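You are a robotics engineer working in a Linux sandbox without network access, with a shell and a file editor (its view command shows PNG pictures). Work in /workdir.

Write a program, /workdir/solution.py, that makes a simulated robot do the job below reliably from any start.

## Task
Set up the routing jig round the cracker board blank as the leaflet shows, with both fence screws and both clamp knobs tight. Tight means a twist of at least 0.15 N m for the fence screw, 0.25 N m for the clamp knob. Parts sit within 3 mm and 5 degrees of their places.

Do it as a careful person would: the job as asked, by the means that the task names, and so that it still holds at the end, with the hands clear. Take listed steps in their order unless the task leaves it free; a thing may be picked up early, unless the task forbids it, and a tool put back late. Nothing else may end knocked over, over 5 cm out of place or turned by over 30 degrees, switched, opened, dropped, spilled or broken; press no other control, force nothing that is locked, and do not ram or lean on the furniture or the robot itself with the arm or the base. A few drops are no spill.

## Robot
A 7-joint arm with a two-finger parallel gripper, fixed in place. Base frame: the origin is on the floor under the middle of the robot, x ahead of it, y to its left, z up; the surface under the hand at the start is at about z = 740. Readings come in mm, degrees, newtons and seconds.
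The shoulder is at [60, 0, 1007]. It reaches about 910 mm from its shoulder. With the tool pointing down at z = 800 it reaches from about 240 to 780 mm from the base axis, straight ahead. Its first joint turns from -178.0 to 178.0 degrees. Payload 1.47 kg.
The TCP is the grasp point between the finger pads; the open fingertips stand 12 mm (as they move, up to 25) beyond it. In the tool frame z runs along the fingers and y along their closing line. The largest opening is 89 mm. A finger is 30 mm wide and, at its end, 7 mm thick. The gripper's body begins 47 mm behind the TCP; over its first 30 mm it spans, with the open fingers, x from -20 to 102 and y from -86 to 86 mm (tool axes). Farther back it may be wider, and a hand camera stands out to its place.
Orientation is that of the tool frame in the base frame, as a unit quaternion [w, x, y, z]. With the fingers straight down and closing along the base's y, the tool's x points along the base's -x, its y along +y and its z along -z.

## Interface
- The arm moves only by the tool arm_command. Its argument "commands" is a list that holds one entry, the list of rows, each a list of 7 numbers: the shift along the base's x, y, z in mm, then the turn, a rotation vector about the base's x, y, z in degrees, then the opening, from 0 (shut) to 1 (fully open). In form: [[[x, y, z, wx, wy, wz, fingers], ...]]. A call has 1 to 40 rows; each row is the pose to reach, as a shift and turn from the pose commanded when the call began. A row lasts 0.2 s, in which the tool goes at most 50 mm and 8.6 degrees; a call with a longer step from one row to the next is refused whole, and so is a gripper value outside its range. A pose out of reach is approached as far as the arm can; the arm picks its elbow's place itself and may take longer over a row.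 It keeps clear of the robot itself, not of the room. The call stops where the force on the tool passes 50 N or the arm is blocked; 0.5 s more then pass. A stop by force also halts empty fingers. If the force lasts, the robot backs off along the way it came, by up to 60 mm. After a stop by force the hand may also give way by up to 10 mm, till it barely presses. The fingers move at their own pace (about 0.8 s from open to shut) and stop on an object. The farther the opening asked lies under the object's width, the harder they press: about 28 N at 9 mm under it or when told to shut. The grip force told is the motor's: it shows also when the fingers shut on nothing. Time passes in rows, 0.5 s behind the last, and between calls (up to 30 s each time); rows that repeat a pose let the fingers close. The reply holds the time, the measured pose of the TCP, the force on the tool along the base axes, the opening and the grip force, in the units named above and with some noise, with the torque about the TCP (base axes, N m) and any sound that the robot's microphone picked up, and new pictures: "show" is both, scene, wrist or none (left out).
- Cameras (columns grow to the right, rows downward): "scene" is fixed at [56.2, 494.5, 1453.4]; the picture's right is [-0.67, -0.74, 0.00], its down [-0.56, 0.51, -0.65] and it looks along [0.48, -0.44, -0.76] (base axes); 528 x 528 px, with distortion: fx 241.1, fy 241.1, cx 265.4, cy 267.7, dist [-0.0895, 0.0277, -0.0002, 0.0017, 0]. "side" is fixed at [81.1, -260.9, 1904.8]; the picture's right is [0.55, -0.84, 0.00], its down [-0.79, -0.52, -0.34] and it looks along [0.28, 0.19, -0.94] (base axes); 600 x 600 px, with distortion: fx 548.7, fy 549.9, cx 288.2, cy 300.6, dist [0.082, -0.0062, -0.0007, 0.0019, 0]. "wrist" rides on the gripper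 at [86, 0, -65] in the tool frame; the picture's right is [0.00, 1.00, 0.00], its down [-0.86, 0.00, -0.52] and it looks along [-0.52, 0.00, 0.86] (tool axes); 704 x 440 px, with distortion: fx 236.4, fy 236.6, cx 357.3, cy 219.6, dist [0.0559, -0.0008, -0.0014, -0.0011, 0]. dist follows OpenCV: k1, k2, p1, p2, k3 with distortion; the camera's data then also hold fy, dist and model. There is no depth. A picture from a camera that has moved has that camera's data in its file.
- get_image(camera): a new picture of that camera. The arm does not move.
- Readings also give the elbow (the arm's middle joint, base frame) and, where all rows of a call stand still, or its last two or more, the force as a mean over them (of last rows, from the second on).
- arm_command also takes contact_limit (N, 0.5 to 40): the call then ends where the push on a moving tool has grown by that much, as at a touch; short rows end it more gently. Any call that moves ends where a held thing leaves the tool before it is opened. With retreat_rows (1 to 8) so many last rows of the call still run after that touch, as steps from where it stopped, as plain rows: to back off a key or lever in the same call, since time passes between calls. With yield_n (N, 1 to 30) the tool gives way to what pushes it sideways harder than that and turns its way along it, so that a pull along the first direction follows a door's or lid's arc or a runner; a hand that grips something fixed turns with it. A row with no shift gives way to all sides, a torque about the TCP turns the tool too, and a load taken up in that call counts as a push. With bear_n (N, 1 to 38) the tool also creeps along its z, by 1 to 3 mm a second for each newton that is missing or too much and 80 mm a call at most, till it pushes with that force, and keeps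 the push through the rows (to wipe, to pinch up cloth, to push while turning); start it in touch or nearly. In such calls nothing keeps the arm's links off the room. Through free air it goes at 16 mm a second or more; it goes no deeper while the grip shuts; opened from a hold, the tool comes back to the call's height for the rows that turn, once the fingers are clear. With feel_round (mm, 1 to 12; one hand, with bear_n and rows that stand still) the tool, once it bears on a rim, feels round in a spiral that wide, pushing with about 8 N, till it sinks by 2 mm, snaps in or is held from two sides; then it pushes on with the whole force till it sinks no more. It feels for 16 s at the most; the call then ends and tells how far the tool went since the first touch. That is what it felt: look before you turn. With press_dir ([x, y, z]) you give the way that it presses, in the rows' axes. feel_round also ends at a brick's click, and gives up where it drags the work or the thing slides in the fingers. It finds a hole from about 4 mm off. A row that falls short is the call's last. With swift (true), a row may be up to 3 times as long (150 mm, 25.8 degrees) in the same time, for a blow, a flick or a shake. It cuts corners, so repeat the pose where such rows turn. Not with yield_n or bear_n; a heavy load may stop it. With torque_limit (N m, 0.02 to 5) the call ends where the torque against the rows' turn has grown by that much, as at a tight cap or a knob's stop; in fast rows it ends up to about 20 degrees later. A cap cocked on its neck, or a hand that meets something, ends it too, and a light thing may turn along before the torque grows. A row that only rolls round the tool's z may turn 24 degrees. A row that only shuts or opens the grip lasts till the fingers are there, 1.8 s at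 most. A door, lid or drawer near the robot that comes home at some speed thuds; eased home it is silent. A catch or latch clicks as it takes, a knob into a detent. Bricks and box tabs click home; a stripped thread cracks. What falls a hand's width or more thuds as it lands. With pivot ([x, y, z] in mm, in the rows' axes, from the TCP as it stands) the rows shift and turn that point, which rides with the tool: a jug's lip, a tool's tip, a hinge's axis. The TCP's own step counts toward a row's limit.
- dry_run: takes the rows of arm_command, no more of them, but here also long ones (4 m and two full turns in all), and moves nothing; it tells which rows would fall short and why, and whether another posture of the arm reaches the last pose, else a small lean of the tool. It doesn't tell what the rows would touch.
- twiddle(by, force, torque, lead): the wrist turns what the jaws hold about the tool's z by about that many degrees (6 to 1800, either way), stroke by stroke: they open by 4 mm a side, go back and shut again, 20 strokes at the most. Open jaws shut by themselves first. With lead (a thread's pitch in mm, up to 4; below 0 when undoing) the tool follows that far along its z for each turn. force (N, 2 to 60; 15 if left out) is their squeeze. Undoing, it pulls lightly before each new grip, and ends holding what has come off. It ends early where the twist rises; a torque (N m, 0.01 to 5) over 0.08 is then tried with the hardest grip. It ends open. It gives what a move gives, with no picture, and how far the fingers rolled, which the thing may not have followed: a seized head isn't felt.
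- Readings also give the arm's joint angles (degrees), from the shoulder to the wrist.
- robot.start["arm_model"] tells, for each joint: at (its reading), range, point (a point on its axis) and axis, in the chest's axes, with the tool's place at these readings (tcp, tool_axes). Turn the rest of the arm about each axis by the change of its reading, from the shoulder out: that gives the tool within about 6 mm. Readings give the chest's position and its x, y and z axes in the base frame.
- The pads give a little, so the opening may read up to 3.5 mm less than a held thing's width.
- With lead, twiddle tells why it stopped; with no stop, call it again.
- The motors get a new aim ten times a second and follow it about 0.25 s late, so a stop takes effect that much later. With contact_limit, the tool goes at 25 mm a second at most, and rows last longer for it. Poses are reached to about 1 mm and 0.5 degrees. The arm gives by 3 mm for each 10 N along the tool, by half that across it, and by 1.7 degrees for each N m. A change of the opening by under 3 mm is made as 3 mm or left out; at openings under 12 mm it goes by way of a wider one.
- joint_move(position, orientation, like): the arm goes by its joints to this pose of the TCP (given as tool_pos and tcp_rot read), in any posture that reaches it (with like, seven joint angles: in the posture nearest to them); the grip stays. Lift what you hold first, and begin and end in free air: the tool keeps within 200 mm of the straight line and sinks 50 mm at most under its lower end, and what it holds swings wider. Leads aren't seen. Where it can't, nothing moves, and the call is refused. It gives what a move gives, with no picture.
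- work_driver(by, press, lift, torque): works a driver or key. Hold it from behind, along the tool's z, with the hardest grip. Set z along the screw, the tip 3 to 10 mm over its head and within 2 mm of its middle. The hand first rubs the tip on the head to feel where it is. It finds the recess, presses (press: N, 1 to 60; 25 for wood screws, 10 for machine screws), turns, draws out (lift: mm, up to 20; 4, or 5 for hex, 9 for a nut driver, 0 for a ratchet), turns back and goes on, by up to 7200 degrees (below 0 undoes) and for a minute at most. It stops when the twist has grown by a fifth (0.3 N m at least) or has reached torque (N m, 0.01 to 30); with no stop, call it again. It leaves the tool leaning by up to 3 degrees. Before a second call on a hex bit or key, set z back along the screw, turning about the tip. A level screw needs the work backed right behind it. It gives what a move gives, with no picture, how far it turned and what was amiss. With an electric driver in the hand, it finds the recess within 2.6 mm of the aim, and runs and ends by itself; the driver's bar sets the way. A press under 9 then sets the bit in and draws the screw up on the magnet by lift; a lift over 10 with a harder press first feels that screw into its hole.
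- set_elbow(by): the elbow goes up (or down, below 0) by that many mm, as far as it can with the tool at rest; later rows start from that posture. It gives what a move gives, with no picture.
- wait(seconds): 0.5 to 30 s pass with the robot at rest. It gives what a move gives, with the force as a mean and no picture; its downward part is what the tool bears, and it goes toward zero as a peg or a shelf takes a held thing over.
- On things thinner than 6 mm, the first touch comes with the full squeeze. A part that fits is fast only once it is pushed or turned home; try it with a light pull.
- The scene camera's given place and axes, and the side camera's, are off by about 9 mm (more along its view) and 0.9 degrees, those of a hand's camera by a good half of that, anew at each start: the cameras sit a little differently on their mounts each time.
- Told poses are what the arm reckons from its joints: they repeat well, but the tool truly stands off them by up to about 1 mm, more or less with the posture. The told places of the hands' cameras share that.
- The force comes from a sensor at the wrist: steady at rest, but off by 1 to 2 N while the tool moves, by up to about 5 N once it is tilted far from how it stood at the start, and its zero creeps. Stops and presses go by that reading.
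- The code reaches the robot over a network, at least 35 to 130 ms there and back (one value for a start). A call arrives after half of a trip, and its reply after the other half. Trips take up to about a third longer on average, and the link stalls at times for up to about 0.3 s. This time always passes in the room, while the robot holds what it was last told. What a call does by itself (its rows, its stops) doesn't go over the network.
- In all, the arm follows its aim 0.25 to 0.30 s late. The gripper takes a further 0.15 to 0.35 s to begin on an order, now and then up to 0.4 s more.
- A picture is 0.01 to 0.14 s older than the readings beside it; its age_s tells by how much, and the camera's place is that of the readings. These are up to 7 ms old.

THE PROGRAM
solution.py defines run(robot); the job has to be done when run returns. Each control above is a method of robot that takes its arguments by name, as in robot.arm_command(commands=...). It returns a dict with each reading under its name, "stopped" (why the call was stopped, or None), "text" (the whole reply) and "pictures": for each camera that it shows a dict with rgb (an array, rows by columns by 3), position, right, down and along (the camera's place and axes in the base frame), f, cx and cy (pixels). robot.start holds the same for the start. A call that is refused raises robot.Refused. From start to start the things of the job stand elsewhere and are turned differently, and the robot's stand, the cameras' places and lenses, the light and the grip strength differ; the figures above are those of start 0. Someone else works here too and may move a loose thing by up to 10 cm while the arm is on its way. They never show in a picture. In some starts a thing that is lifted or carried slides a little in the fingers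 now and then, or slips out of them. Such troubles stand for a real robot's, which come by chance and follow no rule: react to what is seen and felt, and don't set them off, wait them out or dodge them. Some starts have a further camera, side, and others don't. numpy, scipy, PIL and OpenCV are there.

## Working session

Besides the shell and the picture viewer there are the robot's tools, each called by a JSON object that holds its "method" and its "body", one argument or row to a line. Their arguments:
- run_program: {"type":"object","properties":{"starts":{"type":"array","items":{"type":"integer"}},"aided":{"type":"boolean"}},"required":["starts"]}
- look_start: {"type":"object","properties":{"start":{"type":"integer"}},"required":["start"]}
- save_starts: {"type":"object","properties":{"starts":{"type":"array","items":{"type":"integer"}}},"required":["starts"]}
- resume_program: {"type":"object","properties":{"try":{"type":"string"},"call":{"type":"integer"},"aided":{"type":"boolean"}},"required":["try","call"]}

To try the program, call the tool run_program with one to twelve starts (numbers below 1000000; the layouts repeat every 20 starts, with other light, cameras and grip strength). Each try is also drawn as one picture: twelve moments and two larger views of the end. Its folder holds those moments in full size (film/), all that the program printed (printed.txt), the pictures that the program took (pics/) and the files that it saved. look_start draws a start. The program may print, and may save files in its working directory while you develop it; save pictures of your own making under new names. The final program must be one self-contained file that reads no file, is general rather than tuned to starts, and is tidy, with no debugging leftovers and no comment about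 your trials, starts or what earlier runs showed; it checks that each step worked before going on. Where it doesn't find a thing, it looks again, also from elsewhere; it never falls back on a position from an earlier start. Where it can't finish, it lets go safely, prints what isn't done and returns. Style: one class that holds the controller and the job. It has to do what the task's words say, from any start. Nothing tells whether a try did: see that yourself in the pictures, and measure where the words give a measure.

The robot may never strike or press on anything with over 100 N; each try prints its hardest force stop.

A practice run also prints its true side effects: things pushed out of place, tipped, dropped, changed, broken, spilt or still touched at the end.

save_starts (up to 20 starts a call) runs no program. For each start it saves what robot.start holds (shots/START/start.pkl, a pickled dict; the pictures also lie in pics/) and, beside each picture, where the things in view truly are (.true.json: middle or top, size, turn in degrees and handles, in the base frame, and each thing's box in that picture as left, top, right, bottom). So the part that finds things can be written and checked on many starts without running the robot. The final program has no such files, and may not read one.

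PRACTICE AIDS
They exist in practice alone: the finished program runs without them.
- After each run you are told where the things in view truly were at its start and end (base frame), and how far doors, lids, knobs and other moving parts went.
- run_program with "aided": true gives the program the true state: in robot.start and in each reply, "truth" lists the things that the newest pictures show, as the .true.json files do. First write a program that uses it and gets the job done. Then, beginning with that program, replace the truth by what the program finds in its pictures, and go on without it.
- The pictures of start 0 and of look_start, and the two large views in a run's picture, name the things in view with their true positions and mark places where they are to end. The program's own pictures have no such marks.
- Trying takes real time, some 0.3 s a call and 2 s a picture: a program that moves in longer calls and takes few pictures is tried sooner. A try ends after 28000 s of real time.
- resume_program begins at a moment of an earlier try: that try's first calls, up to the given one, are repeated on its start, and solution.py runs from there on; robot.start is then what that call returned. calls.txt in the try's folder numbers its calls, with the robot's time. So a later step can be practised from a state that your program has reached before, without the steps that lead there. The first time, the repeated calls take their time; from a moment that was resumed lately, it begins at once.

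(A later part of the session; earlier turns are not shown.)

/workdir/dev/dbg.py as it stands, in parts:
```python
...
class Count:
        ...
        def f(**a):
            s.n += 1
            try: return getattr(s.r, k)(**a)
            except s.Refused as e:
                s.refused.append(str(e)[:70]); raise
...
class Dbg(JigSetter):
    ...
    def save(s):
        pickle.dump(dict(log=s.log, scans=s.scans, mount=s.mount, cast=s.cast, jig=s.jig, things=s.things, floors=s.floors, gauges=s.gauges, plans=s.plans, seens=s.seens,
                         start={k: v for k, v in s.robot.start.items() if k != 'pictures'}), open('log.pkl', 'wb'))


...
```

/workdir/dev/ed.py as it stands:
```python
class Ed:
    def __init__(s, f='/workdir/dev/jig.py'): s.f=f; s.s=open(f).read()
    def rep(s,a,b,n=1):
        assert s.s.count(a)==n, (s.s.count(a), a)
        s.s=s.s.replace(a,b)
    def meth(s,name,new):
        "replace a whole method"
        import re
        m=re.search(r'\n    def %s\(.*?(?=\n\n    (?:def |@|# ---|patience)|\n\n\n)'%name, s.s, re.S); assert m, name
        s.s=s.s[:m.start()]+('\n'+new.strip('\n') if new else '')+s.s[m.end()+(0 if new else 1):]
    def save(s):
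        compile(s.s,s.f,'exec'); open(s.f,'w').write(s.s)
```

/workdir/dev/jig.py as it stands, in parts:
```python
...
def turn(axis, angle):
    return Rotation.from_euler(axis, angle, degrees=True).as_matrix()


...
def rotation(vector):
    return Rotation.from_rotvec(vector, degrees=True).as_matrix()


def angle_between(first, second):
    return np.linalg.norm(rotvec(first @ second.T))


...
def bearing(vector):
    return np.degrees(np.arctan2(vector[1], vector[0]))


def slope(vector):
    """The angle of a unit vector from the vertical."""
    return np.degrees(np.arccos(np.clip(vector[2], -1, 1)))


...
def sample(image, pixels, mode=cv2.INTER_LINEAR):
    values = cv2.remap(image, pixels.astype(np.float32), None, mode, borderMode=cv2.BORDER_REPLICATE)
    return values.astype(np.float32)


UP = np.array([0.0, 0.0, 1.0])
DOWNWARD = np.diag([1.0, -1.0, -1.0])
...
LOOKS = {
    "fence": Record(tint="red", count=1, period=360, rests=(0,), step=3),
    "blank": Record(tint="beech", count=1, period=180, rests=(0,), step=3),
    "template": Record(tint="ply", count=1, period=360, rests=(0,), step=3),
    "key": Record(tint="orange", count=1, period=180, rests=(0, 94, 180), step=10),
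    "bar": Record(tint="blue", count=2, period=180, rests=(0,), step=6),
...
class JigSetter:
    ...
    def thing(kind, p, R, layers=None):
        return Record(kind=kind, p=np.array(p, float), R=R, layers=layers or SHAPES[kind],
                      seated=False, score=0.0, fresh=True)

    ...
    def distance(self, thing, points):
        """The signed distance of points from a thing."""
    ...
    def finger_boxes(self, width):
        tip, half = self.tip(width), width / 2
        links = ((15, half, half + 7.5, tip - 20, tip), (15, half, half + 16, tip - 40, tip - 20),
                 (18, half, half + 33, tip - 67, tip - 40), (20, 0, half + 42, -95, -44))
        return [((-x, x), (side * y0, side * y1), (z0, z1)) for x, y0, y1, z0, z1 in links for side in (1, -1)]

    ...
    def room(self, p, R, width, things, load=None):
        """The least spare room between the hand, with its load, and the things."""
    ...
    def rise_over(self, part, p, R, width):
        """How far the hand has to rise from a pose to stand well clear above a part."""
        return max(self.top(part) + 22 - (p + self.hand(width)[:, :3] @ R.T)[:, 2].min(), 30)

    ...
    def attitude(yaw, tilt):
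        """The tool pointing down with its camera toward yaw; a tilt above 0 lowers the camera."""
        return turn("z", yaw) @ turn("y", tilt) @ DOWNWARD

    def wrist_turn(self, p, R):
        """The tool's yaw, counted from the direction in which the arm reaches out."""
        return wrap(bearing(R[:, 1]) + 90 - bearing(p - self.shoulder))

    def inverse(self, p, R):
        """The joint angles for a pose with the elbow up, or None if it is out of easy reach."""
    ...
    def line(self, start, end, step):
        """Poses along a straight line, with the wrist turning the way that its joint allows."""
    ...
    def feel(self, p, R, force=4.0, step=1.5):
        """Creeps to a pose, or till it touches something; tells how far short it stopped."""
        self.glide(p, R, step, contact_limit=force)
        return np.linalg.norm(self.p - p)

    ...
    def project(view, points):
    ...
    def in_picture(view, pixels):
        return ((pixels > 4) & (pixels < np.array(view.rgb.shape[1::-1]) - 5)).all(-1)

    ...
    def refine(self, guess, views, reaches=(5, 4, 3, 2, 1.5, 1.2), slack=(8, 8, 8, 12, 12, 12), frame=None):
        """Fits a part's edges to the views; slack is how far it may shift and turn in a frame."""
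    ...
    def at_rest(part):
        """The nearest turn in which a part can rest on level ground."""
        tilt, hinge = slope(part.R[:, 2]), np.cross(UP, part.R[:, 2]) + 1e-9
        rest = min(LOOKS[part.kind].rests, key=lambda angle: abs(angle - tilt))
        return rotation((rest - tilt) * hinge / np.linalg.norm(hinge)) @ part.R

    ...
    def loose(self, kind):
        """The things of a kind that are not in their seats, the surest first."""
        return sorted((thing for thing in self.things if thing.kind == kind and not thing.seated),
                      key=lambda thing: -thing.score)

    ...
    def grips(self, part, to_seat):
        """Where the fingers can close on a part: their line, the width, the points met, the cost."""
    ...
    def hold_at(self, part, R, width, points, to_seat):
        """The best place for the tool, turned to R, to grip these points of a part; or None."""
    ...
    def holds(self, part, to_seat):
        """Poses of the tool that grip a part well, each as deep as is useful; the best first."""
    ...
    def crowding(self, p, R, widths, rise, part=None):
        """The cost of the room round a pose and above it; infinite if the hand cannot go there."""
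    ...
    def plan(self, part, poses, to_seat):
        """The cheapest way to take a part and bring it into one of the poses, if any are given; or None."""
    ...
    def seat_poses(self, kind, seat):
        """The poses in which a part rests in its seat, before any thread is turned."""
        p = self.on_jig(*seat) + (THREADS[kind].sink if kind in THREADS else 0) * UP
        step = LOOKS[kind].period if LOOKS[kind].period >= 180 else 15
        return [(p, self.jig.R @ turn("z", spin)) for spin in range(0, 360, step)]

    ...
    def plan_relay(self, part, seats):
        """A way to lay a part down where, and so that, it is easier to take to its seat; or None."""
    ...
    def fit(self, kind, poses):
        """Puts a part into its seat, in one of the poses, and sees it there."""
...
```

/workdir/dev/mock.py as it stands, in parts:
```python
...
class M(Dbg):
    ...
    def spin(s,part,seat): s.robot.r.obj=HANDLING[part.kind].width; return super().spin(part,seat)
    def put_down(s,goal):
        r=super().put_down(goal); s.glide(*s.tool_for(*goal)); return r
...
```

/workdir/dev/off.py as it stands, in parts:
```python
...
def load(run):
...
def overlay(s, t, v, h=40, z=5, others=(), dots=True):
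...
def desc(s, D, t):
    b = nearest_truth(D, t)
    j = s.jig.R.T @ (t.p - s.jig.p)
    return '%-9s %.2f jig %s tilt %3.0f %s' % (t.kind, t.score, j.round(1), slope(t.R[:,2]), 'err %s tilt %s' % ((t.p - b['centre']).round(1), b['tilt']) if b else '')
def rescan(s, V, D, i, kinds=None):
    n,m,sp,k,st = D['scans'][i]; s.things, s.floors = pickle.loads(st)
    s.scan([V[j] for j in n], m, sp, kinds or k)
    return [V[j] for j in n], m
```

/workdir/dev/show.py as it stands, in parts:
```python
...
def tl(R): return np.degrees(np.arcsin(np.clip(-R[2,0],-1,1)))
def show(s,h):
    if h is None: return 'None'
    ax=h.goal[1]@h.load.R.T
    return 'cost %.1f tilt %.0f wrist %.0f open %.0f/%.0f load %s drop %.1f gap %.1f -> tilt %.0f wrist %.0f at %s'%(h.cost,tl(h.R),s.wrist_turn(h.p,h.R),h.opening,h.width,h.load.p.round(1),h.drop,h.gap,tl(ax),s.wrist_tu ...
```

```bash
cd /workdir/dev; cat show.py; cat > o35.py <<'E'
from show import *
for run in ('023_start108','023_start119'):
    s,V,D=load(run); part,seat,st=D['plans'][-1]; s.things,s.floors=pickle.loads(st)
    print(run, desc(s,D,part), 'p',part.p,'shoulder',s.shoulder,'axis',bearing(part.R[:,2]),'out',bearing(part.p-s.shoulder), 'r',np.linalg.norm((part.p-s.shoulder)[:2]))
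    for t in s.things:
        if s.distance(t,part.p)<120: print('   ',t.kind,(t.p-part.p).round(), s.distance(t,part.p).round(1), bearing(t.R[:,0]).round())
    s.things=[t for t in s.things if np.linalg.norm(t.p-part.p)>1 and t.kind!='key']
    for h in s.holds(part,False)[:12]:
        rise=s.rise_over(part,h.p,h.R,h.width)
        print('   tilt %.0f wr %.0f cost %.1f w %.0f'%(tl(h.R),s.wrist_turn(h.p,h.R),h.cost,h.width),s.crowding(h.p,h.R,(h.width,h.width+7),rise,part),s.room(h.p,h.R,h.width,s.things).round(1),s.room(h.p,h.R,h.width,s.floors).round(1), s.inverse(h.p,h.R), s.inverse(h.p+rise*UP,h.R) is not None)
E
python o35.py; python o31.py; grep -n "screw" ../all_truth.txt | head -50 | cut -c1-200
```

```text
from off import *
import time
def tl(R): return np.degrees(np.arcsin(np.clip(-R[2,0],-1,1)))
def show(s,h):
    if h is None: return 'None'
    ax=h.goal[1]@h.load.R.T
    return 'cost %.1f tilt %.0f wrist %.0f open %.0f/%.0f load %s drop %.1f gap %.1f -> tilt %.0f wrist %.0f at %s'%(h.cost,tl(h.R),s.wrist_turn(h.p,h.R),h.opening,h.width,h.load.p.round(1),h.drop,h.gap,tl(ax),s.wrist_turn(h.goal[0],ax),(s.jig.R.T@(h.goal[0]-s.jig.p)).round(0))
023_start108 screw     0.73 jig [468.6  94.1  -5.4] tilt  83 err [-0.3 -0.7  0.2] tilt 83 p [ 603.68 -564.65  754.18] shoulder [  59.9   -0.1 1007.1] axis 122.67010916398333 out -46.074019338388084 r 783.845171065494
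    knob [-108.  -60.    7.] 106.3 -82.0
    key [-60.  -6.  77.] 57.0 -90.0
    screw [0. 0. 0.] -3.6 163.0
    key holder [-60.  -6.  -6.] 49.2 -90.0
   tilt -20 wr -11 cost 3.4 w 13 inf -0.8 1.3 [-45.04  62.42   0.    58.73  -6.58  39.46  16.65] True
   tilt -30 wr -11 cost 5.1 w 13 inf -0.6 0.8 [-45.5   56.88   0.    73.94 -16.87  20.51  26.11] True
   tilt 30 wr 169 cost 6.4 w 13 inf -1.4 0.8 [ -45.51   56.88    0.     73.95  -16.85   20.5  -153.91] False
   tilt -38 wr -12 cost 6.7 w 13 inf -0.5 1.2 [-47.5   55.33   0.    79.96 -40.49   9.33  47.89] True
   tilt -55 wr -12 cost 8.2 w 13 inf 1.1 1.0 [ -47.65   55.79    0.     75.6  -127.02    9.93  133.02] True
   tilt -20 wr -11 cost 12.7 w 7 inf 2.8 1.4 [-45.18  66.34   0.    51.5   -6.08  42.73  15.9 ] True
   tilt -30 wr -11 cost 14.1 w 7 inf 2.3 0.9 [-45.51  58.79   0.    70.43 -15.67  22.06  24.82] True
   tilt 30 wr 169 cost 15.5 w 7 inf 2.3 0.9 None False
   tilt -38 wr -11 cost 16.9 w 7 inf 2.2 0.8 [-47.23  57.77   0.    75.93 -35.57  10.71  43.08] True
   tilt -55 wr -11 cost 19.9 w 7 inf 2.2 1.0 [ -48.46   59.2     0.     70.36 -120.07    8.39  125.45] False
023_start119 screw     0.74 jig [468.9  81.2  -5.4] tilt  83 err [-0.5  0.  -0.4] tilt 83 p [ 590.48 -613.97  753.62] shoulder [  60.    -0.1 1007. ] axis 178.20121222175678 out -49.16803853854448 r 811.3242259449725
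    bar [-11. 149.   2.] 97.2 -90.0
    key [-46.  -6.  77.] 43.3 -90.0
    screw [0. 0. 0.] -3.6 99.0
    key holder [-46.  -6.  -6.] 35.5 -90.0
   tilt -38 wr 48 cost 7.0 w 13 inf -6.5 1.2 [-56.65  73.59   0.    41.66  41.88  48.94 -78.71] True
   tilt -45 wr 48 cost 7.7 w 13 inf -6.9 1.0 [-57.56  70.76   0.    48.87  54.43  45.94 -90.3 ] True
   tilt -50 wr 49 cost 8.1 w 13 inf -6.5 1.0 [-58.34  69.92   0.    51.91  63.15  45.75 -98.26] True
   tilt -55 wr 49 cost 8.5 w 13 inf -7.0 1.0 [ -59.23   69.87    0.     53.68   71.27   46.8  -105.56] True
   tilt -59 wr 49 cost 8.7 w 13 inf -7.0 1.0 [ -60.     70.15    0.     54.7    77.27   48.32 -110.95] True
   tilt -63 wr 49 cost 9.0 w 13 inf -7.0 1.1 [ -60.81   70.73    0.     55.32   82.75   50.35 -115.81] True
   tilt -30 wr -43 cost 14.9 w 35 inf -0.0 0.9 None False
   tilt -38 wr -43 cost 15.6 w 35 inf -0.1 0.8 [-43.47  73.93   0.    41.91 -40.88  44.6   73.16] True
   tilt 30 wr 137 cost 15.7 w 35 inf -3.4 0.9 None False
   tilt -45 wr -43 cost 16.2 w 35 inf -0.1 1.4 [-42.84  70.4    0.    50.17 -55.03  40.57  86.45] True
   tilt -50 wr -43 cost 16.8 w 35 inf 0.3 1.4 [-42.25  69.41   0.    53.32 -64.98  40.03  95.65] True
   tilt -38 wr 48 cost 17.2 w 7 inf -3.8 0.9 [-56.06  79.09   0.    32.04  39.55  51.71 -74.69] True
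023_start108 axis 122.67010916398333
yaw  obl        30       -20       -30       -38       -45       -50       -55       -60
-180  57         x         .         .         .         .         .         .         .
-105 -48         .         .         .         x   3 -1  3   9  0  5   6  1  7         x
 -90 -33         .         .         x         x         x         x   2 -4 -0   8 -4  4
 -75 -18         .         x         x         x         x         x         x         x
 -60  -3         .         x         x         x         x         x         x         x
 -45  12         .         x         x         .         .         .         .         .
 -30  27         .         x         x         x         x         x         x         x
 -15  42         .         x         x         x         x         x         x         x
   0  57         .         .         x         x         x         x         x         x
  15  72         .         .         .         x         x         x         x         x
  90 -33         x         .         .         .         .         .         .         .
 105 -18         x         .         .         .         .         .         .         .
 120  -3         x         .         .         .         .         .         .         .
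 150  27         x         .         .         .         .         .         .         .
 165  42         x         .         .         .         .         .         .         .
023_start119 axis 178.20121222175678
yaw  obl        30       -20       -30       -38       -45       -50       -55       -60
-105  77         .         .         .         .         .         .         .   0 -5  3
 -90 -88         .         .         .         x         x         x   2-10 -1   3-10  4
 -75 -73         .         .         x         x         x         x         x         x
 -60 -58         .         .         x         x         .         .         .         .
 -45 -43         .         .         x         x         .         .         .         .
 -30 -28         .         .         x         x         x         x         x         x
 -15 -13         .         .         x         x         x         x         x         x
   0   2         .         .         .         .         x         x         x         x
 105 -73         x         .         .         .         .         .         .         .
 150 -28         x         .         .         .         .         .         .         .
 165 -13         x         .         .         .         .         .         .         .
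13:    fence screw [388.0, -537.0, 754.0] [13.0, 13.0, 34.0] -117.0 83 [744.0, 764.0] 
30:    fence screw [410.0, -494.0, 754.0] [13.0, 13.0, 34.0] -137.0 83 [744.0, 764.0] 
31:    fence screw [422.0, -523.0, 754.0] [13.0, 13.0, 34.0] -56.0 83 [744.0, 764.0] 
47:    fence screw [679.0, -134.0, 754.0] [13.0, 13.0, 34.0] -104.0 83 [744.0, 764.0] 
48:    fence screw [745.0, -163.0, 751.0] [13.0, 13.0, 34.0] -82.0 110 [739.0, 764.0] 
64:    fence screw [685.0, -79.0, 754.0] [13.0, 13.0, 34.0] -134.0 83 [744.0, 764.0] 
65:    fence screw [758.0, -125.0, 754.0] [13.0, 13.0, 34.0] -36.0 83 [744.0, 764.0] 
81:    fence screw [659.0, -100.0, 754.0] [13.0, 13.0, 34.0] 15.0 83 [745.0, 764.0] 
82:    fence screw [760.0, 27.0, 754.0] [13.0, 13.0, 34.0] 41.0 83 [744.0, 764.0] 
97:    fence screw [592.0, -544.0, 754.0] [13.0, 13.0, 34.0] -30.0 83 [744.0, 764.0] 
98:    fence screw [356.0, -624.0, 766.0] [13.0, 13.0, 34.0] -88.0 0 [749.0, 783.0] 
114:    fence screw [431.0, -485.0, 754.0] [13.0, 13.0, 34.0] -64.0 83 [744.0, 764.0] 
115:    fence screw [464.0, -503.0, 754.0] [13.0, 13.0, 34.0] -94.0 83 [744.0, 764.0] 
131:    fence screw [452.0, -548.0, 754.0] [13.0, 13.0, 34.0] -94.0 83 [744.0, 764.0] 
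132:    fence screw [462.0, -578.0, 754.0] [13.0, 13.0, 34.0] 66.0 83 [744.0, 764.0] 
147:    fence screw [604.0, -564.0, 754.0] [13.0, 13.0, 34.0] 7.0 83 [744.0, 764.0] 
148:    fence screw [329.0, -605.0, 754.0] [13.0, 13.0, 34.0] -130.0 82 [745.0, 763.0] 
164:    fence screw [771.0, 122.0, 754.0] [13.0, 13.0, 34.0] -5.0 83 [744.0, 764.0] 
165:    fence screw [743.0, 26.0, 754.0] [13.0, 13.0, 34.0] 84.0 83 [744.0, 764.0] 
181:    fence screw [328.0, -571.0, 754.0] [13.0, 13.0, 34.0] -132.0 83 [744.0, 764.0] 
182:    fence screw [300.0, -610.0, 766.0] [13.0, 13.0, 34.0] -90.0 0 [749.0, 783.0] 
198:    fence screw [277.0, -457.0, 754.0] [13.0, 13.0, 34.0] 135.0 83 [744.0, 764.0] 
199:    fence screw [544.0, -438.0, 754.0] [13.0, 13.0, 34.0] 34.0 83 [744.0, 764.0] 
215:    fence screw [385.0, -563.0, 754.0] [13.0, 13.0, 34.0] -70.0 83 [744.0, 764.0] 
216:    fence screw [471.0, -540.0, 754.0] [13.0, 13.0, 34.0] -102.0 83 [744.0, 764.0] 
232:    fence screw [663.0, -122.0, 754.0] [13.0, 13.0, 34.0] -127.0 83 [744.0, 764.0] 
233:    fence screw [706.0, -119.0, 754.0] [13.0, 13.0, 34.0] -68.0 83 [744.0, 764.0] 
249:    fence screw [350.0, -500.0, 766.0] [13.0, 13.0, 34.0] -90.0 0 [749.0, 783.0] 
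250:    fence screw [384.0, -541.0, 754.0] [13.0, 13.0, 34.0] 127.0 83 [744.0, 764.0] 
266:    fence screw [333.0, -582.0, 754.0] [13.0, 13.0, 34.0] 165.0 83 [744.0, 764.0] 
267:    fence screw [366.0, -637.0, 754.0] [13.0, 13.0, 34.0] -126.0 83 [744.0, 764.0] 
283:    fence screw [420.0, -515.0, 754.0] [13.0, 13.0, 34.0] -55.0 83 [744.0, 764.0] 
284:    fence screw [376.0, -446.0, 754.0] [13.0, 13.0, 34.0] -164.0 83 [744.0, 764.0] 
300:    fence screw [307.0, -585.0, 754.0] [13.0, 13.0, 34.0] 179.0 83 [744.0, 764.0] 
301:    fence screw [441.0, -623.0, 754.0] [13.0, 13.0, 34.0] -155.0 83 [744.0, 764.0] 
317:    fence screw [613.0, -462.0, 754.0] [13.0, 13.0, 34.0] 100.0 83 [744.0, 764.0] 
318:    fence screw [390.0, -481.0, 754.0] [13.0, 13.0, 34.0] -93.0 83 [744.0, 764.0] 
334:    fence screw [591.0, -614.0, 754.0] [13.0, 13.0, 34.0] -67.0 83 [744.0, 764.0] 
335:    fence screw [343.0, -582.0, 754.0] [13.0, 13.0, 34.0] 77.0 83 [744.0, 764.0] 
```

```bash
cd /workdir; sed -n 1,20p all_truth.txt | cut -c1-170; ls shots/19 shots/19/pics; python - <<'E'
import cv2
a=cv2.imread('/workdir/shots/19/pics/000_scene.png'); print(a.shape)
import glob; print(glob.glob('/workdir/shots/19/pics/*'))
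E
```

```text
== 0 [449.8, -288.1, 1031.0] [0.001, -0.001, 1.0, 0.0] [0.1, -0.1, 1006.9] ['scene', 'wrist', 'side'] [  56.2  494.5 1453.4] 241.1 236.4 (440, 704, 3)
    routing jig base [460.0, 5.0, 783.0] [464.0, 190.0, 86.0] -90.0 0 [740.0, 826.0] 
    drilled fence [349.0, 361.0, 759.0] [210.0, 52.0, 20.0] -103.0 0 [749.0, 769.0] 
    stop peg [584.0, -222.0, 754.0] [16.0, 16.0, 28.0] 113.0 0 [740.0, 768.0] 
    stop peg [275.0, -275.0, 763.0] [16.0, 16.0, 28.0] -126.0 0 [749.0, 777.0] 
    stop peg [542.0, -413.0, 763.0] [16.0, 16.0, 28.0] -47.0 0 [749.0, 777.0] 
    cracker board blank [473.0, 424.0, 759.0] [280.0, 64.0, 20.0] -95.0 0 [749.0, 769.0] 
    trough template [599.0, 414.0, 767.0] [280.0, 113.0, 12.0] -95.0 0 [761.0, 773.0] 
    heel post [304.0, -374.0, 772.0] [22.0, 21.0, 45.0] -99.0 0 [749.0, 794.0] 
    hold-down bar [450.0, -338.0, 757.0] [104.0, 28.0, 16.0] 86.0 0 [749.0, 765.0] 
    heel post [396.0, -307.0, 772.0] [22.0, 21.0, 45.0] 55.0 0 [749.0, 794.0] 
    hold-down bar [530.0, -315.0, 757.0] [104.0, 28.0, 16.0] -90.0 0 [749.0, 765.0] 
    fence screw [388.0, -537.0, 754.0] [13.0, 13.0, 34.0] -117.0 83 [744.0, 764.0] 
    clamp knob [381.0, -397.0, 762.0] [45.0, 39.0, 26.0] 13.0 0 [749.0, 775.0] 
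    clamp knob [419.0, -479.0, 762.0] [45.0, 39.0, 26.0] 23.0 0 [749.0, 775.0] 
    orange tee hex key [495.0, -470.0, 797.0] [76.0, 20.0, 96.0] -90.0 0 [749.0, 845.0] 
    second routing jig parts board [435.0, -390.0, 764.0] [300.0, 330.0, 49.0] -90.0 0 [740.0, 789.0] 
== 1 [423.0, -316.7, 1041.2] [0.0, -0.001, 1.0, 0.0] [0.1, 0.1, 1007.1] ['scene', 'wrist', 'side'] [  57.  -643.6 1454.6] 221.3 236.4 (440, 704, 3)
    routing jig base [460.0, 5.0, 783.0] [464.0, 190.0, 86.0] -90.0 0 [740.0, 826.0] 
    drilled fence [318.0, 440.0, 759.0] [210.0, 52.0, 20.0] 99.0 0 [749.0, 769.0] 
shots/19:
pics
start.pkl

shots/19/pics:
000_scene.json
000_scene.png
000_scene.true.json
000_side.json
000_side.png
000_side.true.json
000_wrist.json
000_wrist.png
000_wrist.true.json
(528, 528, 3)
['/workdir/shots/19/pics/000_wrist.true.json', '/workdir/shots/19/pics/000_scene.png', '/workdir/shots/19/pics/000_side.true.json', '/workdir/shots/19/pics/000_wrist.json', '/workdir/shots/19/pics/000_scene.json', '/workdir/shots/19/pics/000_scene.true.json', '/workdir/shots/19/pics/000_wrist.png', '/workdir/shots/19/pics/000_side.json', '/workdir/shots/19/pics/000_side.png']
```

```bash
cd /workdir/dev; cat > o36.py <<'E'
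from show import *
s,V,D=load('023_start106')
ws=[(round(v['width']),i) for i,v in enumerate(D['log'])]
print(sorted(set(w for w,i in ws)))
ims=[]
for want in (0,38,80):
    w,i=min(ws,key=lambda t:abs(t[0]-want)); v=V[i]
    # rectify onto the plane x=+15 of the tool
    y,z=np.meshgrid(np.arange(0,100,0.25),np.arange(30,-60,-0.25))
    pts=v.p+np.stack([15+0*y,y,z],-1)@v.R.T
    px=s.project(v,pts); im=np.clip(sample(v.rgb,px,cv2.INTER_CUBIC)/255,0,1)**0.55*255; im=im.astype(np.uint8).copy()
    im[~s.in_picture(v,px)]=0
    for (x,yy,zz) in s.finger_boxes(v.width)[::2]:
        cv2.rectangle(im,(int(yy[0]*4),int((30-zz[0])*4)),(int(yy[1]*4),int((30-zz[1])*4)),(255,0,255),1)
    ims.append(im); print(w,i)
print(s.arm.range)
save(np.hstack(ims),'/tmp/f.png') if 0 else cv2.imwrite('/tmp/f.png',np.hstack(ims)[...,::-1])
E
python o36.py
```

```text
[0, 29, 32, 36, 38, 40, 44, 55, 57, 61, 68, 80]
0 0
38 95
80 80
[[-175.  175.]
 [-116.  118.]
 [-175.  175.]
 [  -3.  181.]
 [-175.  175.]
 [ -95.  178.]
 [-175.  175.]]
```

View /tmp/f.png

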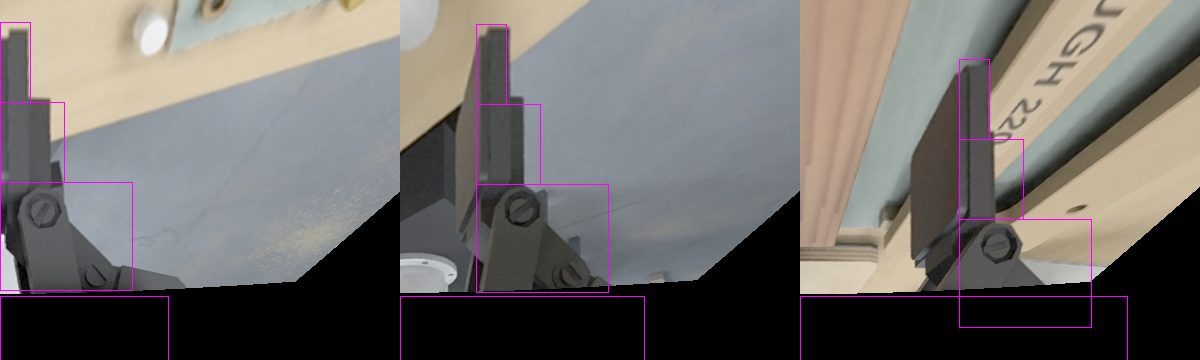

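```bash
cd /workdir/dev; cp jig.py jig_v5.py; python - <<'E'
from ed import Ed
e=Ed()
e.rep('''        links = ((15, half, half + 7.5, tip - 20, tip), (15, half, half + 16, tip - 40, tip - 20),
                 (18, half, half + 33, tip - 67, tip - 40), (20, 0, half + 42, -95, -44))''',
'''        links = ((15, half, half + 7.5, tip - 18, tip), (15, half, half + 15, tip - 40, tip - 18),
                 (17, half, half + 22, tip - 49, tip - 40), (18, half, half + 33, tip - 67, tip - 49),
                 (20, 0, half + 42, -95, -44))''')
e.rep('''            steps = (4, 4, 6, 6, 9, 9, 9, 9, 9, 10, 9, 25)
            rooms = (0, 0, 1.5, 1.5, 4, 4, 4, 4, 4, 6, 6, 15)''','''            steps = (4, 4, 6, 6, 7, 7, 9, 9, 9, 9, 9, 10, 9, 25)
            rooms = (0, 0, 1.5, 1.5, 2.5, 2.5, 4, 4, 4, 4, 4, 6, 6, 15)''')
e.save()
E
python o35.py
```

```text
023_start108 screw     0.73 jig [468.6  94.1  -5.4] tilt  83 err [-0.3 -0.7  0.2] tilt 83 p [ 603.68 -564.65  754.18] shoulder [  59.9   -0.1 1007.1] axis 122.67010916398333 out -46.074019338388084 r 783.845171065494
    knob [-108.  -60.    7.] 106.3 -82.0
    key [-60.  -6.  77.] 57.0 -90.0
    screw [0. 0. 0.] -3.6 163.0
    key holder [-60.  -6.  -6.] 49.2 -90.0
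   tilt -20 wr -11 cost 3.4 w 13 3.457001068876202 4.6 1.3 [-45.04  62.42   0.    58.73  -6.58  39.46  16.65] True
   tilt -30 wr -11 cost 5.1 w 13 4.680909288003934 3.1 0.8 [-45.5   56.88   0.    73.94 -16.87  20.51  26.11] True
   tilt 30 wr 169 cost 6.4 w 13 inf -1.4 0.8 [ -45.51   56.88    0.     73.95  -16.85   20.5  -153.91] False
   tilt -38 wr -12 cost 6.7 w 13 3.6860676307662263 4.1 1.2 [-47.5   55.33   0.    79.96 -40.49   9.33  47.89] True
   tilt -55 wr -12 cost 8.2 w 13 2.6296629724542777 6.2 1.0 [ -47.65   55.79    0.     75.6  -127.02    9.93  133.02] True
   tilt -20 wr -11 cost 12.7 w 7 4.951955629382715 4.3 1.4 [-45.18  66.34   0.    51.5   -6.08  42.73  15.9 ] True
   tilt -30 wr -11 cost 14.1 w 7 inf 3.4 0.9 [-45.51  58.79   0.    70.43 -15.67  22.06  24.82] True
   tilt 30 wr 169 cost 15.5 w 7 inf 3.4 0.9 None False
   tilt -38 wr -11 cost 16.9 w 7 inf 2.3 0.8 [-47.23  57.77   0.    75.93 -35.57  10.71  43.08] True
   tilt -55 wr -11 cost 19.9 w 7 inf 2.3 1.0 [ -48.46   59.2     0.     70.36 -120.07    8.39  125.45] False
023_start119 screw     0.74 jig [468.9  81.2  -5.4] tilt  83 err [-0.5  0.  -0.4] tilt 83 p [ 590.48 -613.97  753.62] shoulder [  60.    -0.1 1007. ] axis 178.20121222175678 out -49.16803853854448 r 811.3242259449725
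    bar [-11. 149.   2.] 97.2 -90.0
    key [-46.  -6.  77.] 43.3 -90.0
    screw [0. 0. 0.] -3.6 99.0
    key holder [-46.  -6.  -6.] 35.5 -90.0
   tilt -38 wr 48 cost 7.0 w 13 inf -6.6 1.2 [-56.65  73.59   0.    41.66  41.88  48.94 -78.71] True
   tilt -45 wr 48 cost 7.7 w 13 inf -6.3 1.0 [-57.56  70.76   0.    48.87  54.43  45.94 -90.3 ] True
   tilt -50 wr 49 cost 8.1 w 13 inf -6.8 1.0 [-58.34  69.92   0.    51.91  63.15  45.75 -98.26] True
   tilt -55 wr 49 cost 8.5 w 13 inf -6.5 1.0 [ -59.23   69.87    0.     53.68   71.27   46.8  -105.56] True
   tilt -59 wr 49 cost 8.7 w 13 inf -6.9 1.0 [ -60.     70.15    0.     54.7    77.27   48.32 -110.95] True
   tilt -63 wr 49 cost 9.0 w 13 inf -6.7 1.1 [ -60.81   70.73    0.     55.32   82.75   50.35 -115.81] True
   tilt -30 wr -43 cost 14.9 w 35 inf 0.9 0.9 None False
   tilt -38 wr -43 cost 15.6 w 35 inf 1.0 0.8 [-43.47  73.93   0.    41.91 -40.88  44.6   73.16] True
   tilt 30 wr 137 cost 15.7 w 35 inf -3.4 0.9 None False
   tilt -45 wr -43 cost 16.2 w 35 inf 1.0 1.4 [-42.84  70.4    0.    50.17 -55.03  40.57  86.45] True
   tilt -50 wr -43 cost 16.8 w 35 inf 1.0 1.4 [-42.25  69.41   0.    53.32 -64.98  40.03  95.65] True
   tilt -38 wr 48 cost 17.2 w 7 inf -2.7 0.9 [-56.06  79.09   0.    32.04  39.55  51.71 -74.69] True
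```

```bash
cd /workdir/dev; cat > o37.py <<'E'
from show import *
s,V,D=load('023_start119'); part,seat,st=D['plans'][-1]; s.things,s.floors=pickle.loads(st)
s.things=[t for t in s.things if np.linalg.norm(t.p-part.p)>1 and t.kind!='key']
ax=part.R[:,2]
import types
def inv(p,R):
    rng=s.arm.range.copy(); s.arm.range=rng+np.array([[0,0],[0,0],[0,0],[-20,0],[0,0],[0,0],[0,0]]); j=s.inverse(p,R); s.arm.range=rng; return j
for obl in (-40,-30,-20,-10,0,10):
  for tilt in (-30,-34,-38,-45,-55):
    R=s.attitude(bearing(-ax)+obl,tilt); row=[]
    for along in (-12,-6,0,4,8,12,16):
        tip=part.p-along*ax; tip[2]=s.jig.p[2]-11+1.0
        p=tip-R@np.array([-15,0,25.]); j=inv(p,R)
        row.append('     .    ' if j is None else '%4.1f/j%3.0f '%(s.room(p,R,18,s.things),j[3]))
    print('%4d %4d '%(obl,tilt),*row)
E
python o37.py
```

```text
 -40  -30  -5.0/j 58  -4.6/j 56  -5.0/j 54  -3.1/j 52  -3.1/j 50  -2.2/j 48   1.0/j 45 
 -40  -34  -5.5/j 65  -5.1/j 63  -5.2/j 61  -4.7/j 59  -5.1/j 58  -5.1/j 56  -1.8/j 55 
 -40  -38  -5.3/j 69  -6.3/j 68  -6.2/j 66  -5.4/j 65  -6.6/j 64  -6.2/j 62  -4.3/j 61 
 -40  -45       .          .          .          .          .          .          .    
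 -40  -55       .          .          .          .          .          .          .    
 -30  -30  -5.0/j 55  -5.0/j 53  -3.1/j 50  -2.0/j 48   1.0/j 46   4.2/j 44   7.0/j 41 
 -30  -34  -5.4/j 62  -5.2/j 60  -5.1/j 58  -5.0/j 56  -1.8/j 55   0.6/j 53   3.2/j 51 
 -30  -38  -6.0/j 66  -6.6/j 64  -5.4/j 62  -6.5/j 61  -4.5/j 60  -2.5/j 59  -0.5/j 57 
 -30  -45  -6.4/j 68  -6.4/j 67  -5.6/j 66  -6.4/j 65  -7.0/j 64  -6.3/j 63  -5.5/j 62 
 -30  -55  -6.6/j 68  -6.6/j 67  -6.3/j 66  -6.6/j 65  -6.8/j 64  -6.8/j 63  -6.8/j 62 
 -20  -30  -5.4/j 50  -3.1/j 47  -0.9/j 44   2.5/j 41   5.3/j 39   8.4/j 36  11.9/j 30 
 -20  -34  -5.1/j 56  -5.1/j 54  -3.8/j 52  -0.4/j 50   1.5/j 49   4.6/j 47   8.1/j 45 
 -20  -38  -6.7/j 61  -5.4/j 59  -6.3/j 57  -3.0/j 56  -2.2/j 55   0.9/j 53   3.9/j 52 
 -20  -45  -6.4/j 65  -6.8/j 64  -5.6/j 62  -6.8/j 61  -6.1/j 60  -4.1/j 59  -3.0/j 58 
 -20  -55  -6.7/j 68  -6.6/j 67  -6.9/j 66  -6.4/j 65  -6.9/j 64  -6.6/j 63  -6.6/j 62 
 -10  -30  -5.0/j 40  -3.0/j 36   2.1/j 27       .          .          .          .    
 -10  -34  -5.1/j 48  -5.1/j 45  -0.7/j 42   1.4/j 40   4.5/j 37   8.0/j 33  11.0/j 28 
 -10  -38  -5.2/j 54  -6.6/j 51  -3.3/j 49  -2.3/j 47   0.8/j 46   3.9/j 44   6.7/j 41 
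 -10  -45  -5.4/j 59  -6.4/j 58  -6.5/j 56  -6.0/j 55  -4.2/j 53  -3.0/j 52  -0.5/j 51 
 -10  -55  -5.9/j 64  -5.8/j 62  -7.0/j 61  -6.8/j 60  -6.6/j 59  -6.8/j 57  -7.0/j 56 
   0  -30       .          .          .          .          .          .          .    
   0  -34  -5.2/j 30       .          .          .          .          .          .    
   0  -38  -5.5/j 40  -6.7/j 37  -2.5/j 31  -0.8/j 22       .          .          .    
   0  -45  -6.2/j 48  -6.4/j 46  -5.7/j 43  -5.9/j 41  -3.0/j 39  -2.0/j 36   1.3/j 33 
   0  -55  -7.0/j 53  -6.0/j 52  -6.6/j 50  -6.8/j 48  -6.3/j 47  -6.4/j 45  -6.6/j 44 
  10  -30       .          .          .          .          .          .          .    
  10  -34       .          .          .          .          .          .          .    
  10  -38       .          .          .          .          .          .          .    
  10  -45       .          .          .          .          .          .          .    
  10  -55  -6.7/j 25       .          .          .          .          .          .    
```

```bash
cd /workdir/dev; python - <<'E'
from ed import Ed
e=Ed()
e.rep('''                points = np.array([[(x, 0, z) for z in np.arange(bottom + 0.5, top)] for x in columns])
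''','''                heights = np.arange(bottom + 0.5, min(top, bottom + 16) if index else top)
                points = np.array([[(x, 0, z) for z in heights] for x in columns])
''')
e.meth('holds','''
    def holds(self, part, to_seat):
        """Poses of the tool that grip a part well, each as deep as is useful; the best first."""
        options = []
        rolls = not to_seat and LOOKS[part.kind].period == 0 and abs(part.R[2, 2]) < 0.5
        for skew in (0, -20, 20) if rolls else (0,):
            squared = self.thing(part.kind, part.p, turn("z", skew) @ part.R)  # as the closing fingers turn it
            for (across, width, points, cost), tilt in itertools.product(self.grips(squared, to_seat), GRIP_TILTS):
                R = self.tilted(across, tilt)
                seated = squared.R.T @ R
                if to_seat and (slope(-seated[:, 2]) > 64 or seated[2, 0] < -0.6):
                    continue
                within_reach = self.inverse(part.p - 20 * R[:, 2], R) is not None
                hold = within_reach and self.hold_at(squared, R, width, points, to_seat)
                if hold:
                    hold.cost += cost + abs(tilt) / 12 + abs(skew) / 2 + abs(self.wrist_turn(hold.p, R)) / 120
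                    hold.cost += 8 * (part.kind == "key" and seated[2, 0] > -0.1)  # its tip is hidden
                    hold.cost += sum(4 for bad in self.bad_holds
                                     if np.linalg.norm(bad.p - hold.p) < 15 and angle_between(bad.R, R) < 20)
                    options.append(hold)
        return sorted(options, key=lambda option: option.cost)
''')
e.rep('''    def wrist_turn(self, p, R):''','''    @staticmethod
    def tilted(across, tilt):
        """The tool pointing down with its fingers closing along a line, and tilted about that line."""
        ahead = np.cross(across, UP) / np.linalg.norm(across[:2])
        return np.column_stack([ahead, across, np.cross(ahead, across)]) @ turn("y", tilt) @ DOWNWARD

    def wrist_turn(self, p, R):''')
e.rep('''THREAD_PITCH = 1.25
''','''GRIP_TILTS = (0, -10, 10, -20, 20, -30, 30, -38, -45, -50, -55, -59, -63)
THREAD_PITCH = 1.25
''')
e.save()
E
cat > o38.py <<'E'
from show import *
for run in ('023_start108','023_start119'):
    s,V,D=load(run); part,seat,st=D['plans'][-1]; s.things,s.floors=pickle.loads(st)
    part=[t for t in s.things if np.linalg.norm(t.p-part.p)<1][0]
    seats=s.seat_poses('screw',(45,57,11))
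    t=time.time(); print(run,show(s,s.plan_relay(part,seats)),time.time()-t)
    s.things=[t for t in s.things if t.kind!='key']
    t=time.time(); print(run,show(s,s.plan_relay(part,seats)),time.time()-t)
s,V,D=load('023_start102')
s.things,s.floors=pickle.loads(D['scans'][1][4])
for t in s.loose('screw'): print(desc(s,D,t),t.R[:,2],t.p)
for f in s.floors: print(f.kind,f.p,f.layers[0][:3])
part=max(s.loose('screw'),key=lambda t:slope(t.R[:,2]))
for t in s.things+s.floors:
    if s.distance(t,part.p)<80: print('   ',t.kind,(t.p-part.p).round(), s.distance(t,part.p).round(1), bearing(t.R[:,0]).round())
print([ (round(tl(h.R)),round(s.wrist_turn(h.p,h.R)),h.width) for h in s.holds(part,False)])
vs=sorted(range(len(V)),key=lambda i:np.linalg.norm(V[i].eye-part.p) if i<20 and s.in_picture(V[i],s.project(V[i],part.p)) else 1e9) if 0 else D['scans'][0][0]
vs=sorted([i for i in vs if s.in_picture(V[i],s.project(V[i],part.p))],key=lambda i:np.linalg.norm(V[i].eye-part.p))[:3]
cv2.imwrite('/tmp/f.png',np.vstack([np.hstack([overlay(s,part,V[i],30,6,dots=d) for i in vs]) for d in (0,1)])[...,::-1])
E
python o38.py
```

```text
023_start108 None 1.6215603351593018
023_start108 cost 7.5 tilt -20 wrist -11 open 20/13 load [ 3.6  0.  27.1] drop 0.0 gap 1.3 -> tilt -20 wrist -44 at [-120.  -55.    6.] 18.536308526992798
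023_start119 None 1.8835690021514893
023_start119 cost 32.6 tilt -30 wrist 27 open 23/7 load [-15.2  -0.   19.4] drop 0.0 gap 1.0 -> tilt -30 wrist 40 at [ -0. -55.   6.] 29.60466957092285
screw     0.67 jig [ 479.6 -174.2   -5.4] tilt  83 err [-0.3  1.8  0.2] tilt 83 [-0.77  0.63  0.12] [ 678.72 -132.19  754.18]
screw     0.54 jig [ 546.2 -148.8  -11.1] tilt  87 err [-1.2  1.7 -2.6] tilt 110 [0.17 0.98 0.05] [ 743.78 -161.27  748.44]
base [462.5  330.02 759.54] (-20, 0, (0, 0, 232.0, 95.0, 10, 0))
table [462.5  330.02 759.54] (-60, -20, (0, 0, 1500.0, 1500.0, 0, 0))
board [133.37 577.75 759.54] (-20, -11, (0, 0, 143.3636474609375, 148.69091796875, 0, 0))
board [726.42  32.47 759.54] (-20, -11, (0, 0, 164.00001525878906, 149.0, 0, 0))
    screw [-65.  29.   6.] 54.2 -157.0
    screw [0. 0. 0.] -3.6 123.0
    socket [-30.  13.   7.] 22.3 -52.0
    table [-281.  491.   11.] 8.9 -45.0
    board [-17. 194.  11.] 0.2 45.0
[]
```

View /tmp/f.png

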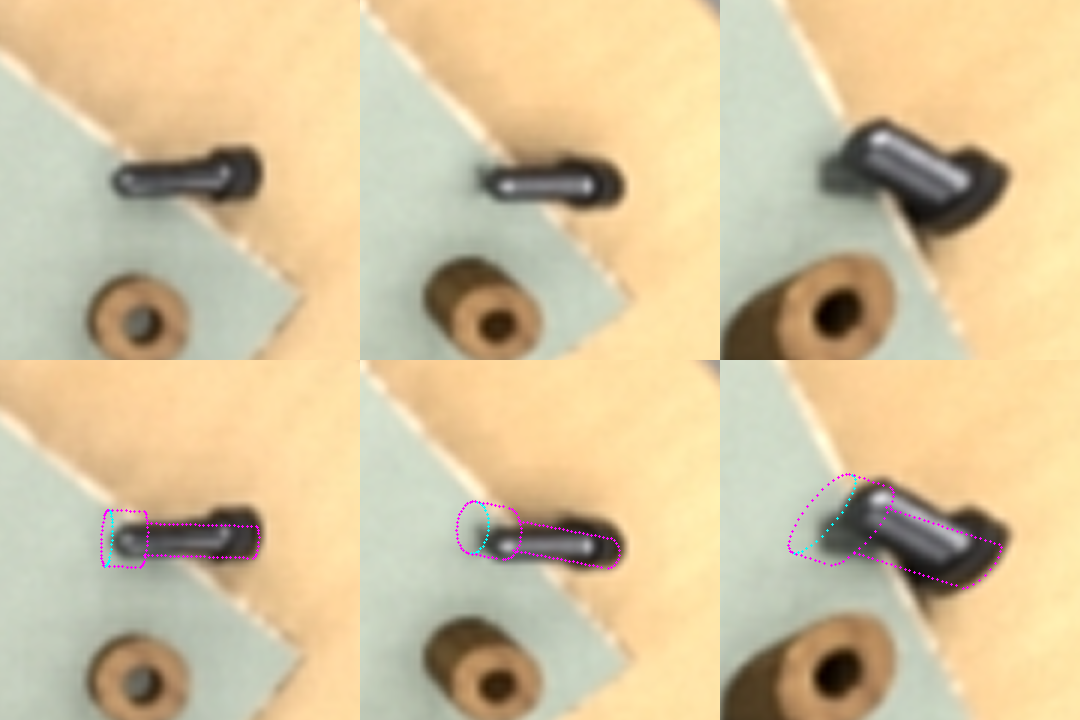

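```bash
cd /workdir/dev; python - <<'E'
from ed import Ed
e=Ed()
e.rep('''        free = self.refine(guess, views)
        R = self.at_rest(free)
''','''        free = self.refine(guess, views)
        if is_lying(free) and 0.3 < free.score < 0.66:  # it may be propped up, or lie the other way round
            hinge = np.cross(UP, free.R[:, 2]) / np.linalg.norm(free.R[:2, 2])
            others = [self.thing(free.kind, free.p + 2 * UP, rotation(pitch * hinge) @ free.R)
                      for pitch in (25, -25, 155, 180, 205)]
            free = max([free] + [self.refine(other, views) for other in others], key=lambda fit: fit.score)
        R = self.at_rest(free)
''')
e.rep('''class Stuck(Exception):''','''def is_lying(part):
    """Whether a round part lies on its side, more or less."""
    return LOOKS[part.kind].period == 0 and abs(part.R[2, 2]) < 0.7


class Stuck(Exception):''')
e.rep('''        rolls = not to_seat and LOOKS[part.kind].period == 0 and abs(part.R[2, 2]) < 0.5
        for skew in (0, -20, 20) if rolls else (0,):
''','''        for skew in (0, -20, 20) if is_lying(part) and not to_seat else (0,):
''')
e.save()
E
cat > o39.py <<'E'
from show import *
s,V,D=load('023_start102')
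t=time.time(); vs,m=rescan(s,V,D,0); print(time.time()-t)
for t in s.things:
    if t.kind in('screw','peg','post','knob'): print(desc(s,D,t),t.R[:,2],t.p)
part=max(s.loose('screw'),key=lambda t:slope(t.R[:,2]))
print([ (round(tl(h.R)),round(s.wrist_turn(h.p,h.R)),h.width) for h in s.holds(part,False)])
seats=s.seat_poses('screw',(45,57,11))
print(show(s,s.plan(part,seats,True))); print(show(s,s.plan_relay(part,seats)))
vs=sorted([v for v in vs if s.in_picture(v,s.project(v,part.p))],key=lambda v:np.linalg.norm(v.eye-part.p))[:3]
cv2.imwrite('/tmp/f.png',np.hstack([overlay(s,part,v,30,6) for v in vs])[...,::-1])
E
python o39.py
```

```text
44.39150643348694
knob      0.81 jig [456.8 -16.5   2. ] tilt   0 err [ 0.   1.5 -0.5] tilt 0 [ 0. -0.  1.] [774.    -4.5  761.54]
knob      0.58 jig [ 322.9 -205.5   -2.8] tilt  55 err [-0.3  1.4  0.7] tilt 55 [ 0.14 -0.81  0.57] [545.73 -43.62 756.74]
post      0.61 jig [258.  -61.1  11.5] tilt   0 err [-0.2  1.5 -1. ] tilt 0 [0. 0. 1.] [601.82 104.46 771.04]
post      0.57 jig [317.8 -51.7  11.5] tilt   0 err [-0.2  1.9 -1. ] tilt 0 [0. 0. 1.] [650.84  68.86 771.04]
peg       0.79 jig [ 200.8 -158.2   -6. ] tilt   0 err [-0.3  1.2 -0.5] tilt 0 [0. 0. 1.] [492.73  76.22 753.54]
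peg       0.70 jig [ 425.8 -160.8    3. ] tilt   0 err [-0.9  1.3 -0.5] tilt 0 [ 0. -0.  1.] [650.12 -84.67 762.54]
peg       0.61 jig [401.   84.6   3. ] tilt   0 err [ 0.   1.5 -0.5] tilt 0 [0. 0. 1.] [806.02 106.46 762.54]
screw     0.67 jig [ 479.7 -174.2   -5.4] tilt  83 err [-0.2  1.8  0.2] tilt 83 [-0.77  0.63  0.12] [ 678.75 -132.23  754.16]
screw     0.65 jig [ 546.2 -148.2   -8.9] tilt 111 err [-0.8  2.2 -0.3] tilt 110 [-0.08 -0.93 -0.35] [ 744.2  -160.85  750.68]
[(0, -83, 7.2), (0, 97, 7.2), (10, -83, 7.2), (-10, 97, 7.2), (20, -82, 7.2), (-20, 98, 7.2), (-63, -83, 7.2), (-59, -83, 7.2), (-55, -83, 7.2), (-50, -83, 7.2), (-45, -83, 7.2)]
None
cost 10.3 tilt 10 wrist -82 open 18/7 load [10.8  0.  24.2] drop 0.0 gap 0.8 -> tilt -18 wrist -75 at [  0. -15.  10.]
```

View /tmp/f.png

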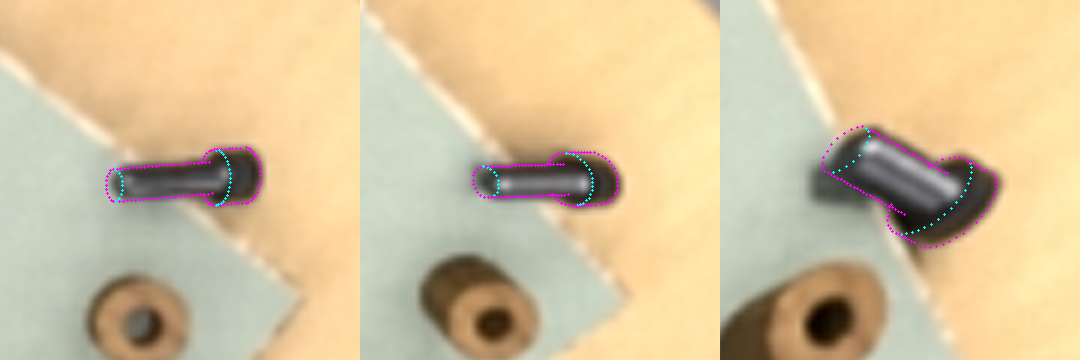

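```bash
cd /workdir/dev; python - <<'E'
s=open('mock.py').read()
s=s.replace("    def put_down(s,goal):","""    def feel(s,p,R,force=4.0,step=1.5):
        if s.driving is not None and force==2.5: p=p+11*UP
        return super().feel(p,R,force,step)
    def put_down(s,goal):""")
open('mock.py','w').write(s)
E
ls ../runs | grep 023; (python mock.py 023_start108 023_start111 > /tmp/m1.txt 2>&1 &) ; python mock.py 023_start109 023_start110 023_start113 > /tmp/m2.txt 2>&1; sleep 20; cat /tmp/m1.txt /tmp/m2.txt
```

```text
023_start102
023_start103
023_start104
023_start106
023_start108
023_start109
023_start110
023_start111
023_start113
023_start119
#207 0s   drive (45, 57, 11) arc 25 tilt 20
#219 0s   drive (-45, 57, 11) arc 25 tilt 20
#151 0s   drive (45, 57, 11) arc 25 tilt 10
#163 0s   drive (-45, 57, 11) arc 25 tilt 10
023_start108 126s fe 3 noplan sc> sc 3 T noplan noplan ke 3 sc> ke 3 sc 3 T D D ke 3 pe 3 pe 3 pe 3 bl 3 te 3 noplan po> po 3 noplan noplan noplan noplan noplan noplan noplan noplan noplan noplan noplan noplan STUCK:the post did not go into its place ba 3 ba 3 kn 3 T kn 3 T
023_start111 47s fe 3 sc> sc 3 T sc 3 T D D ke 3 pe> pe 3 pe 3 pe 3 bl 3 te 3 po 3 po 3 ba 3 ba 3 kn 3 T kn 3 T
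#151 0s   drive (45, 57, 11) arc 25 tilt 10
#163 0s   drive (-45, 57, 11) arc 25 tilt 10
#149 0s   drive (45, 57, 11) arc 25 tilt 10
#161 0s   drive (-45, 57, 11) arc 25 tilt 10
#165 0s   drive (45, 57, 11) arc 25 tilt 10
#177 0s   drive (-45, 57, 11) arc 25 tilt 10
#310 0s    out of easy reach [-140.3 -140.3   -2.7]
#311 0s    out of easy reach [-140.3 -140.3   -1.5]
023_start109 103s fe 3 sc 3 T sc> sc 3 T D D ke 3 pe 3 pe 3 pe 3 bl 3 te 3 po 3 po> po> po 3 ba 3 ba 3 kn 3 T kn 3 T
023_start110 113s fe 3 sc> sc 3 T sc 3 T D D ke 3 pe 3 pe 3 pe 3 bl 3 te 3 noplan po> po> po 3 noplan noplan noplan noplan noplan noplan noplan noplan noplan noplan noplan noplan STUCK:the post did not go into its place ba 3 ba 3 kn 3 T kn 3 T
023_start113 117s fe 3 sc> sc 3 T sc> sc 3 T D D ke 3 pe 3 pe 3 pe 3 bl 3 te 3 po> po> po 3 po 3 ba 3 ba 3 kn 3 T kn 3 T
```

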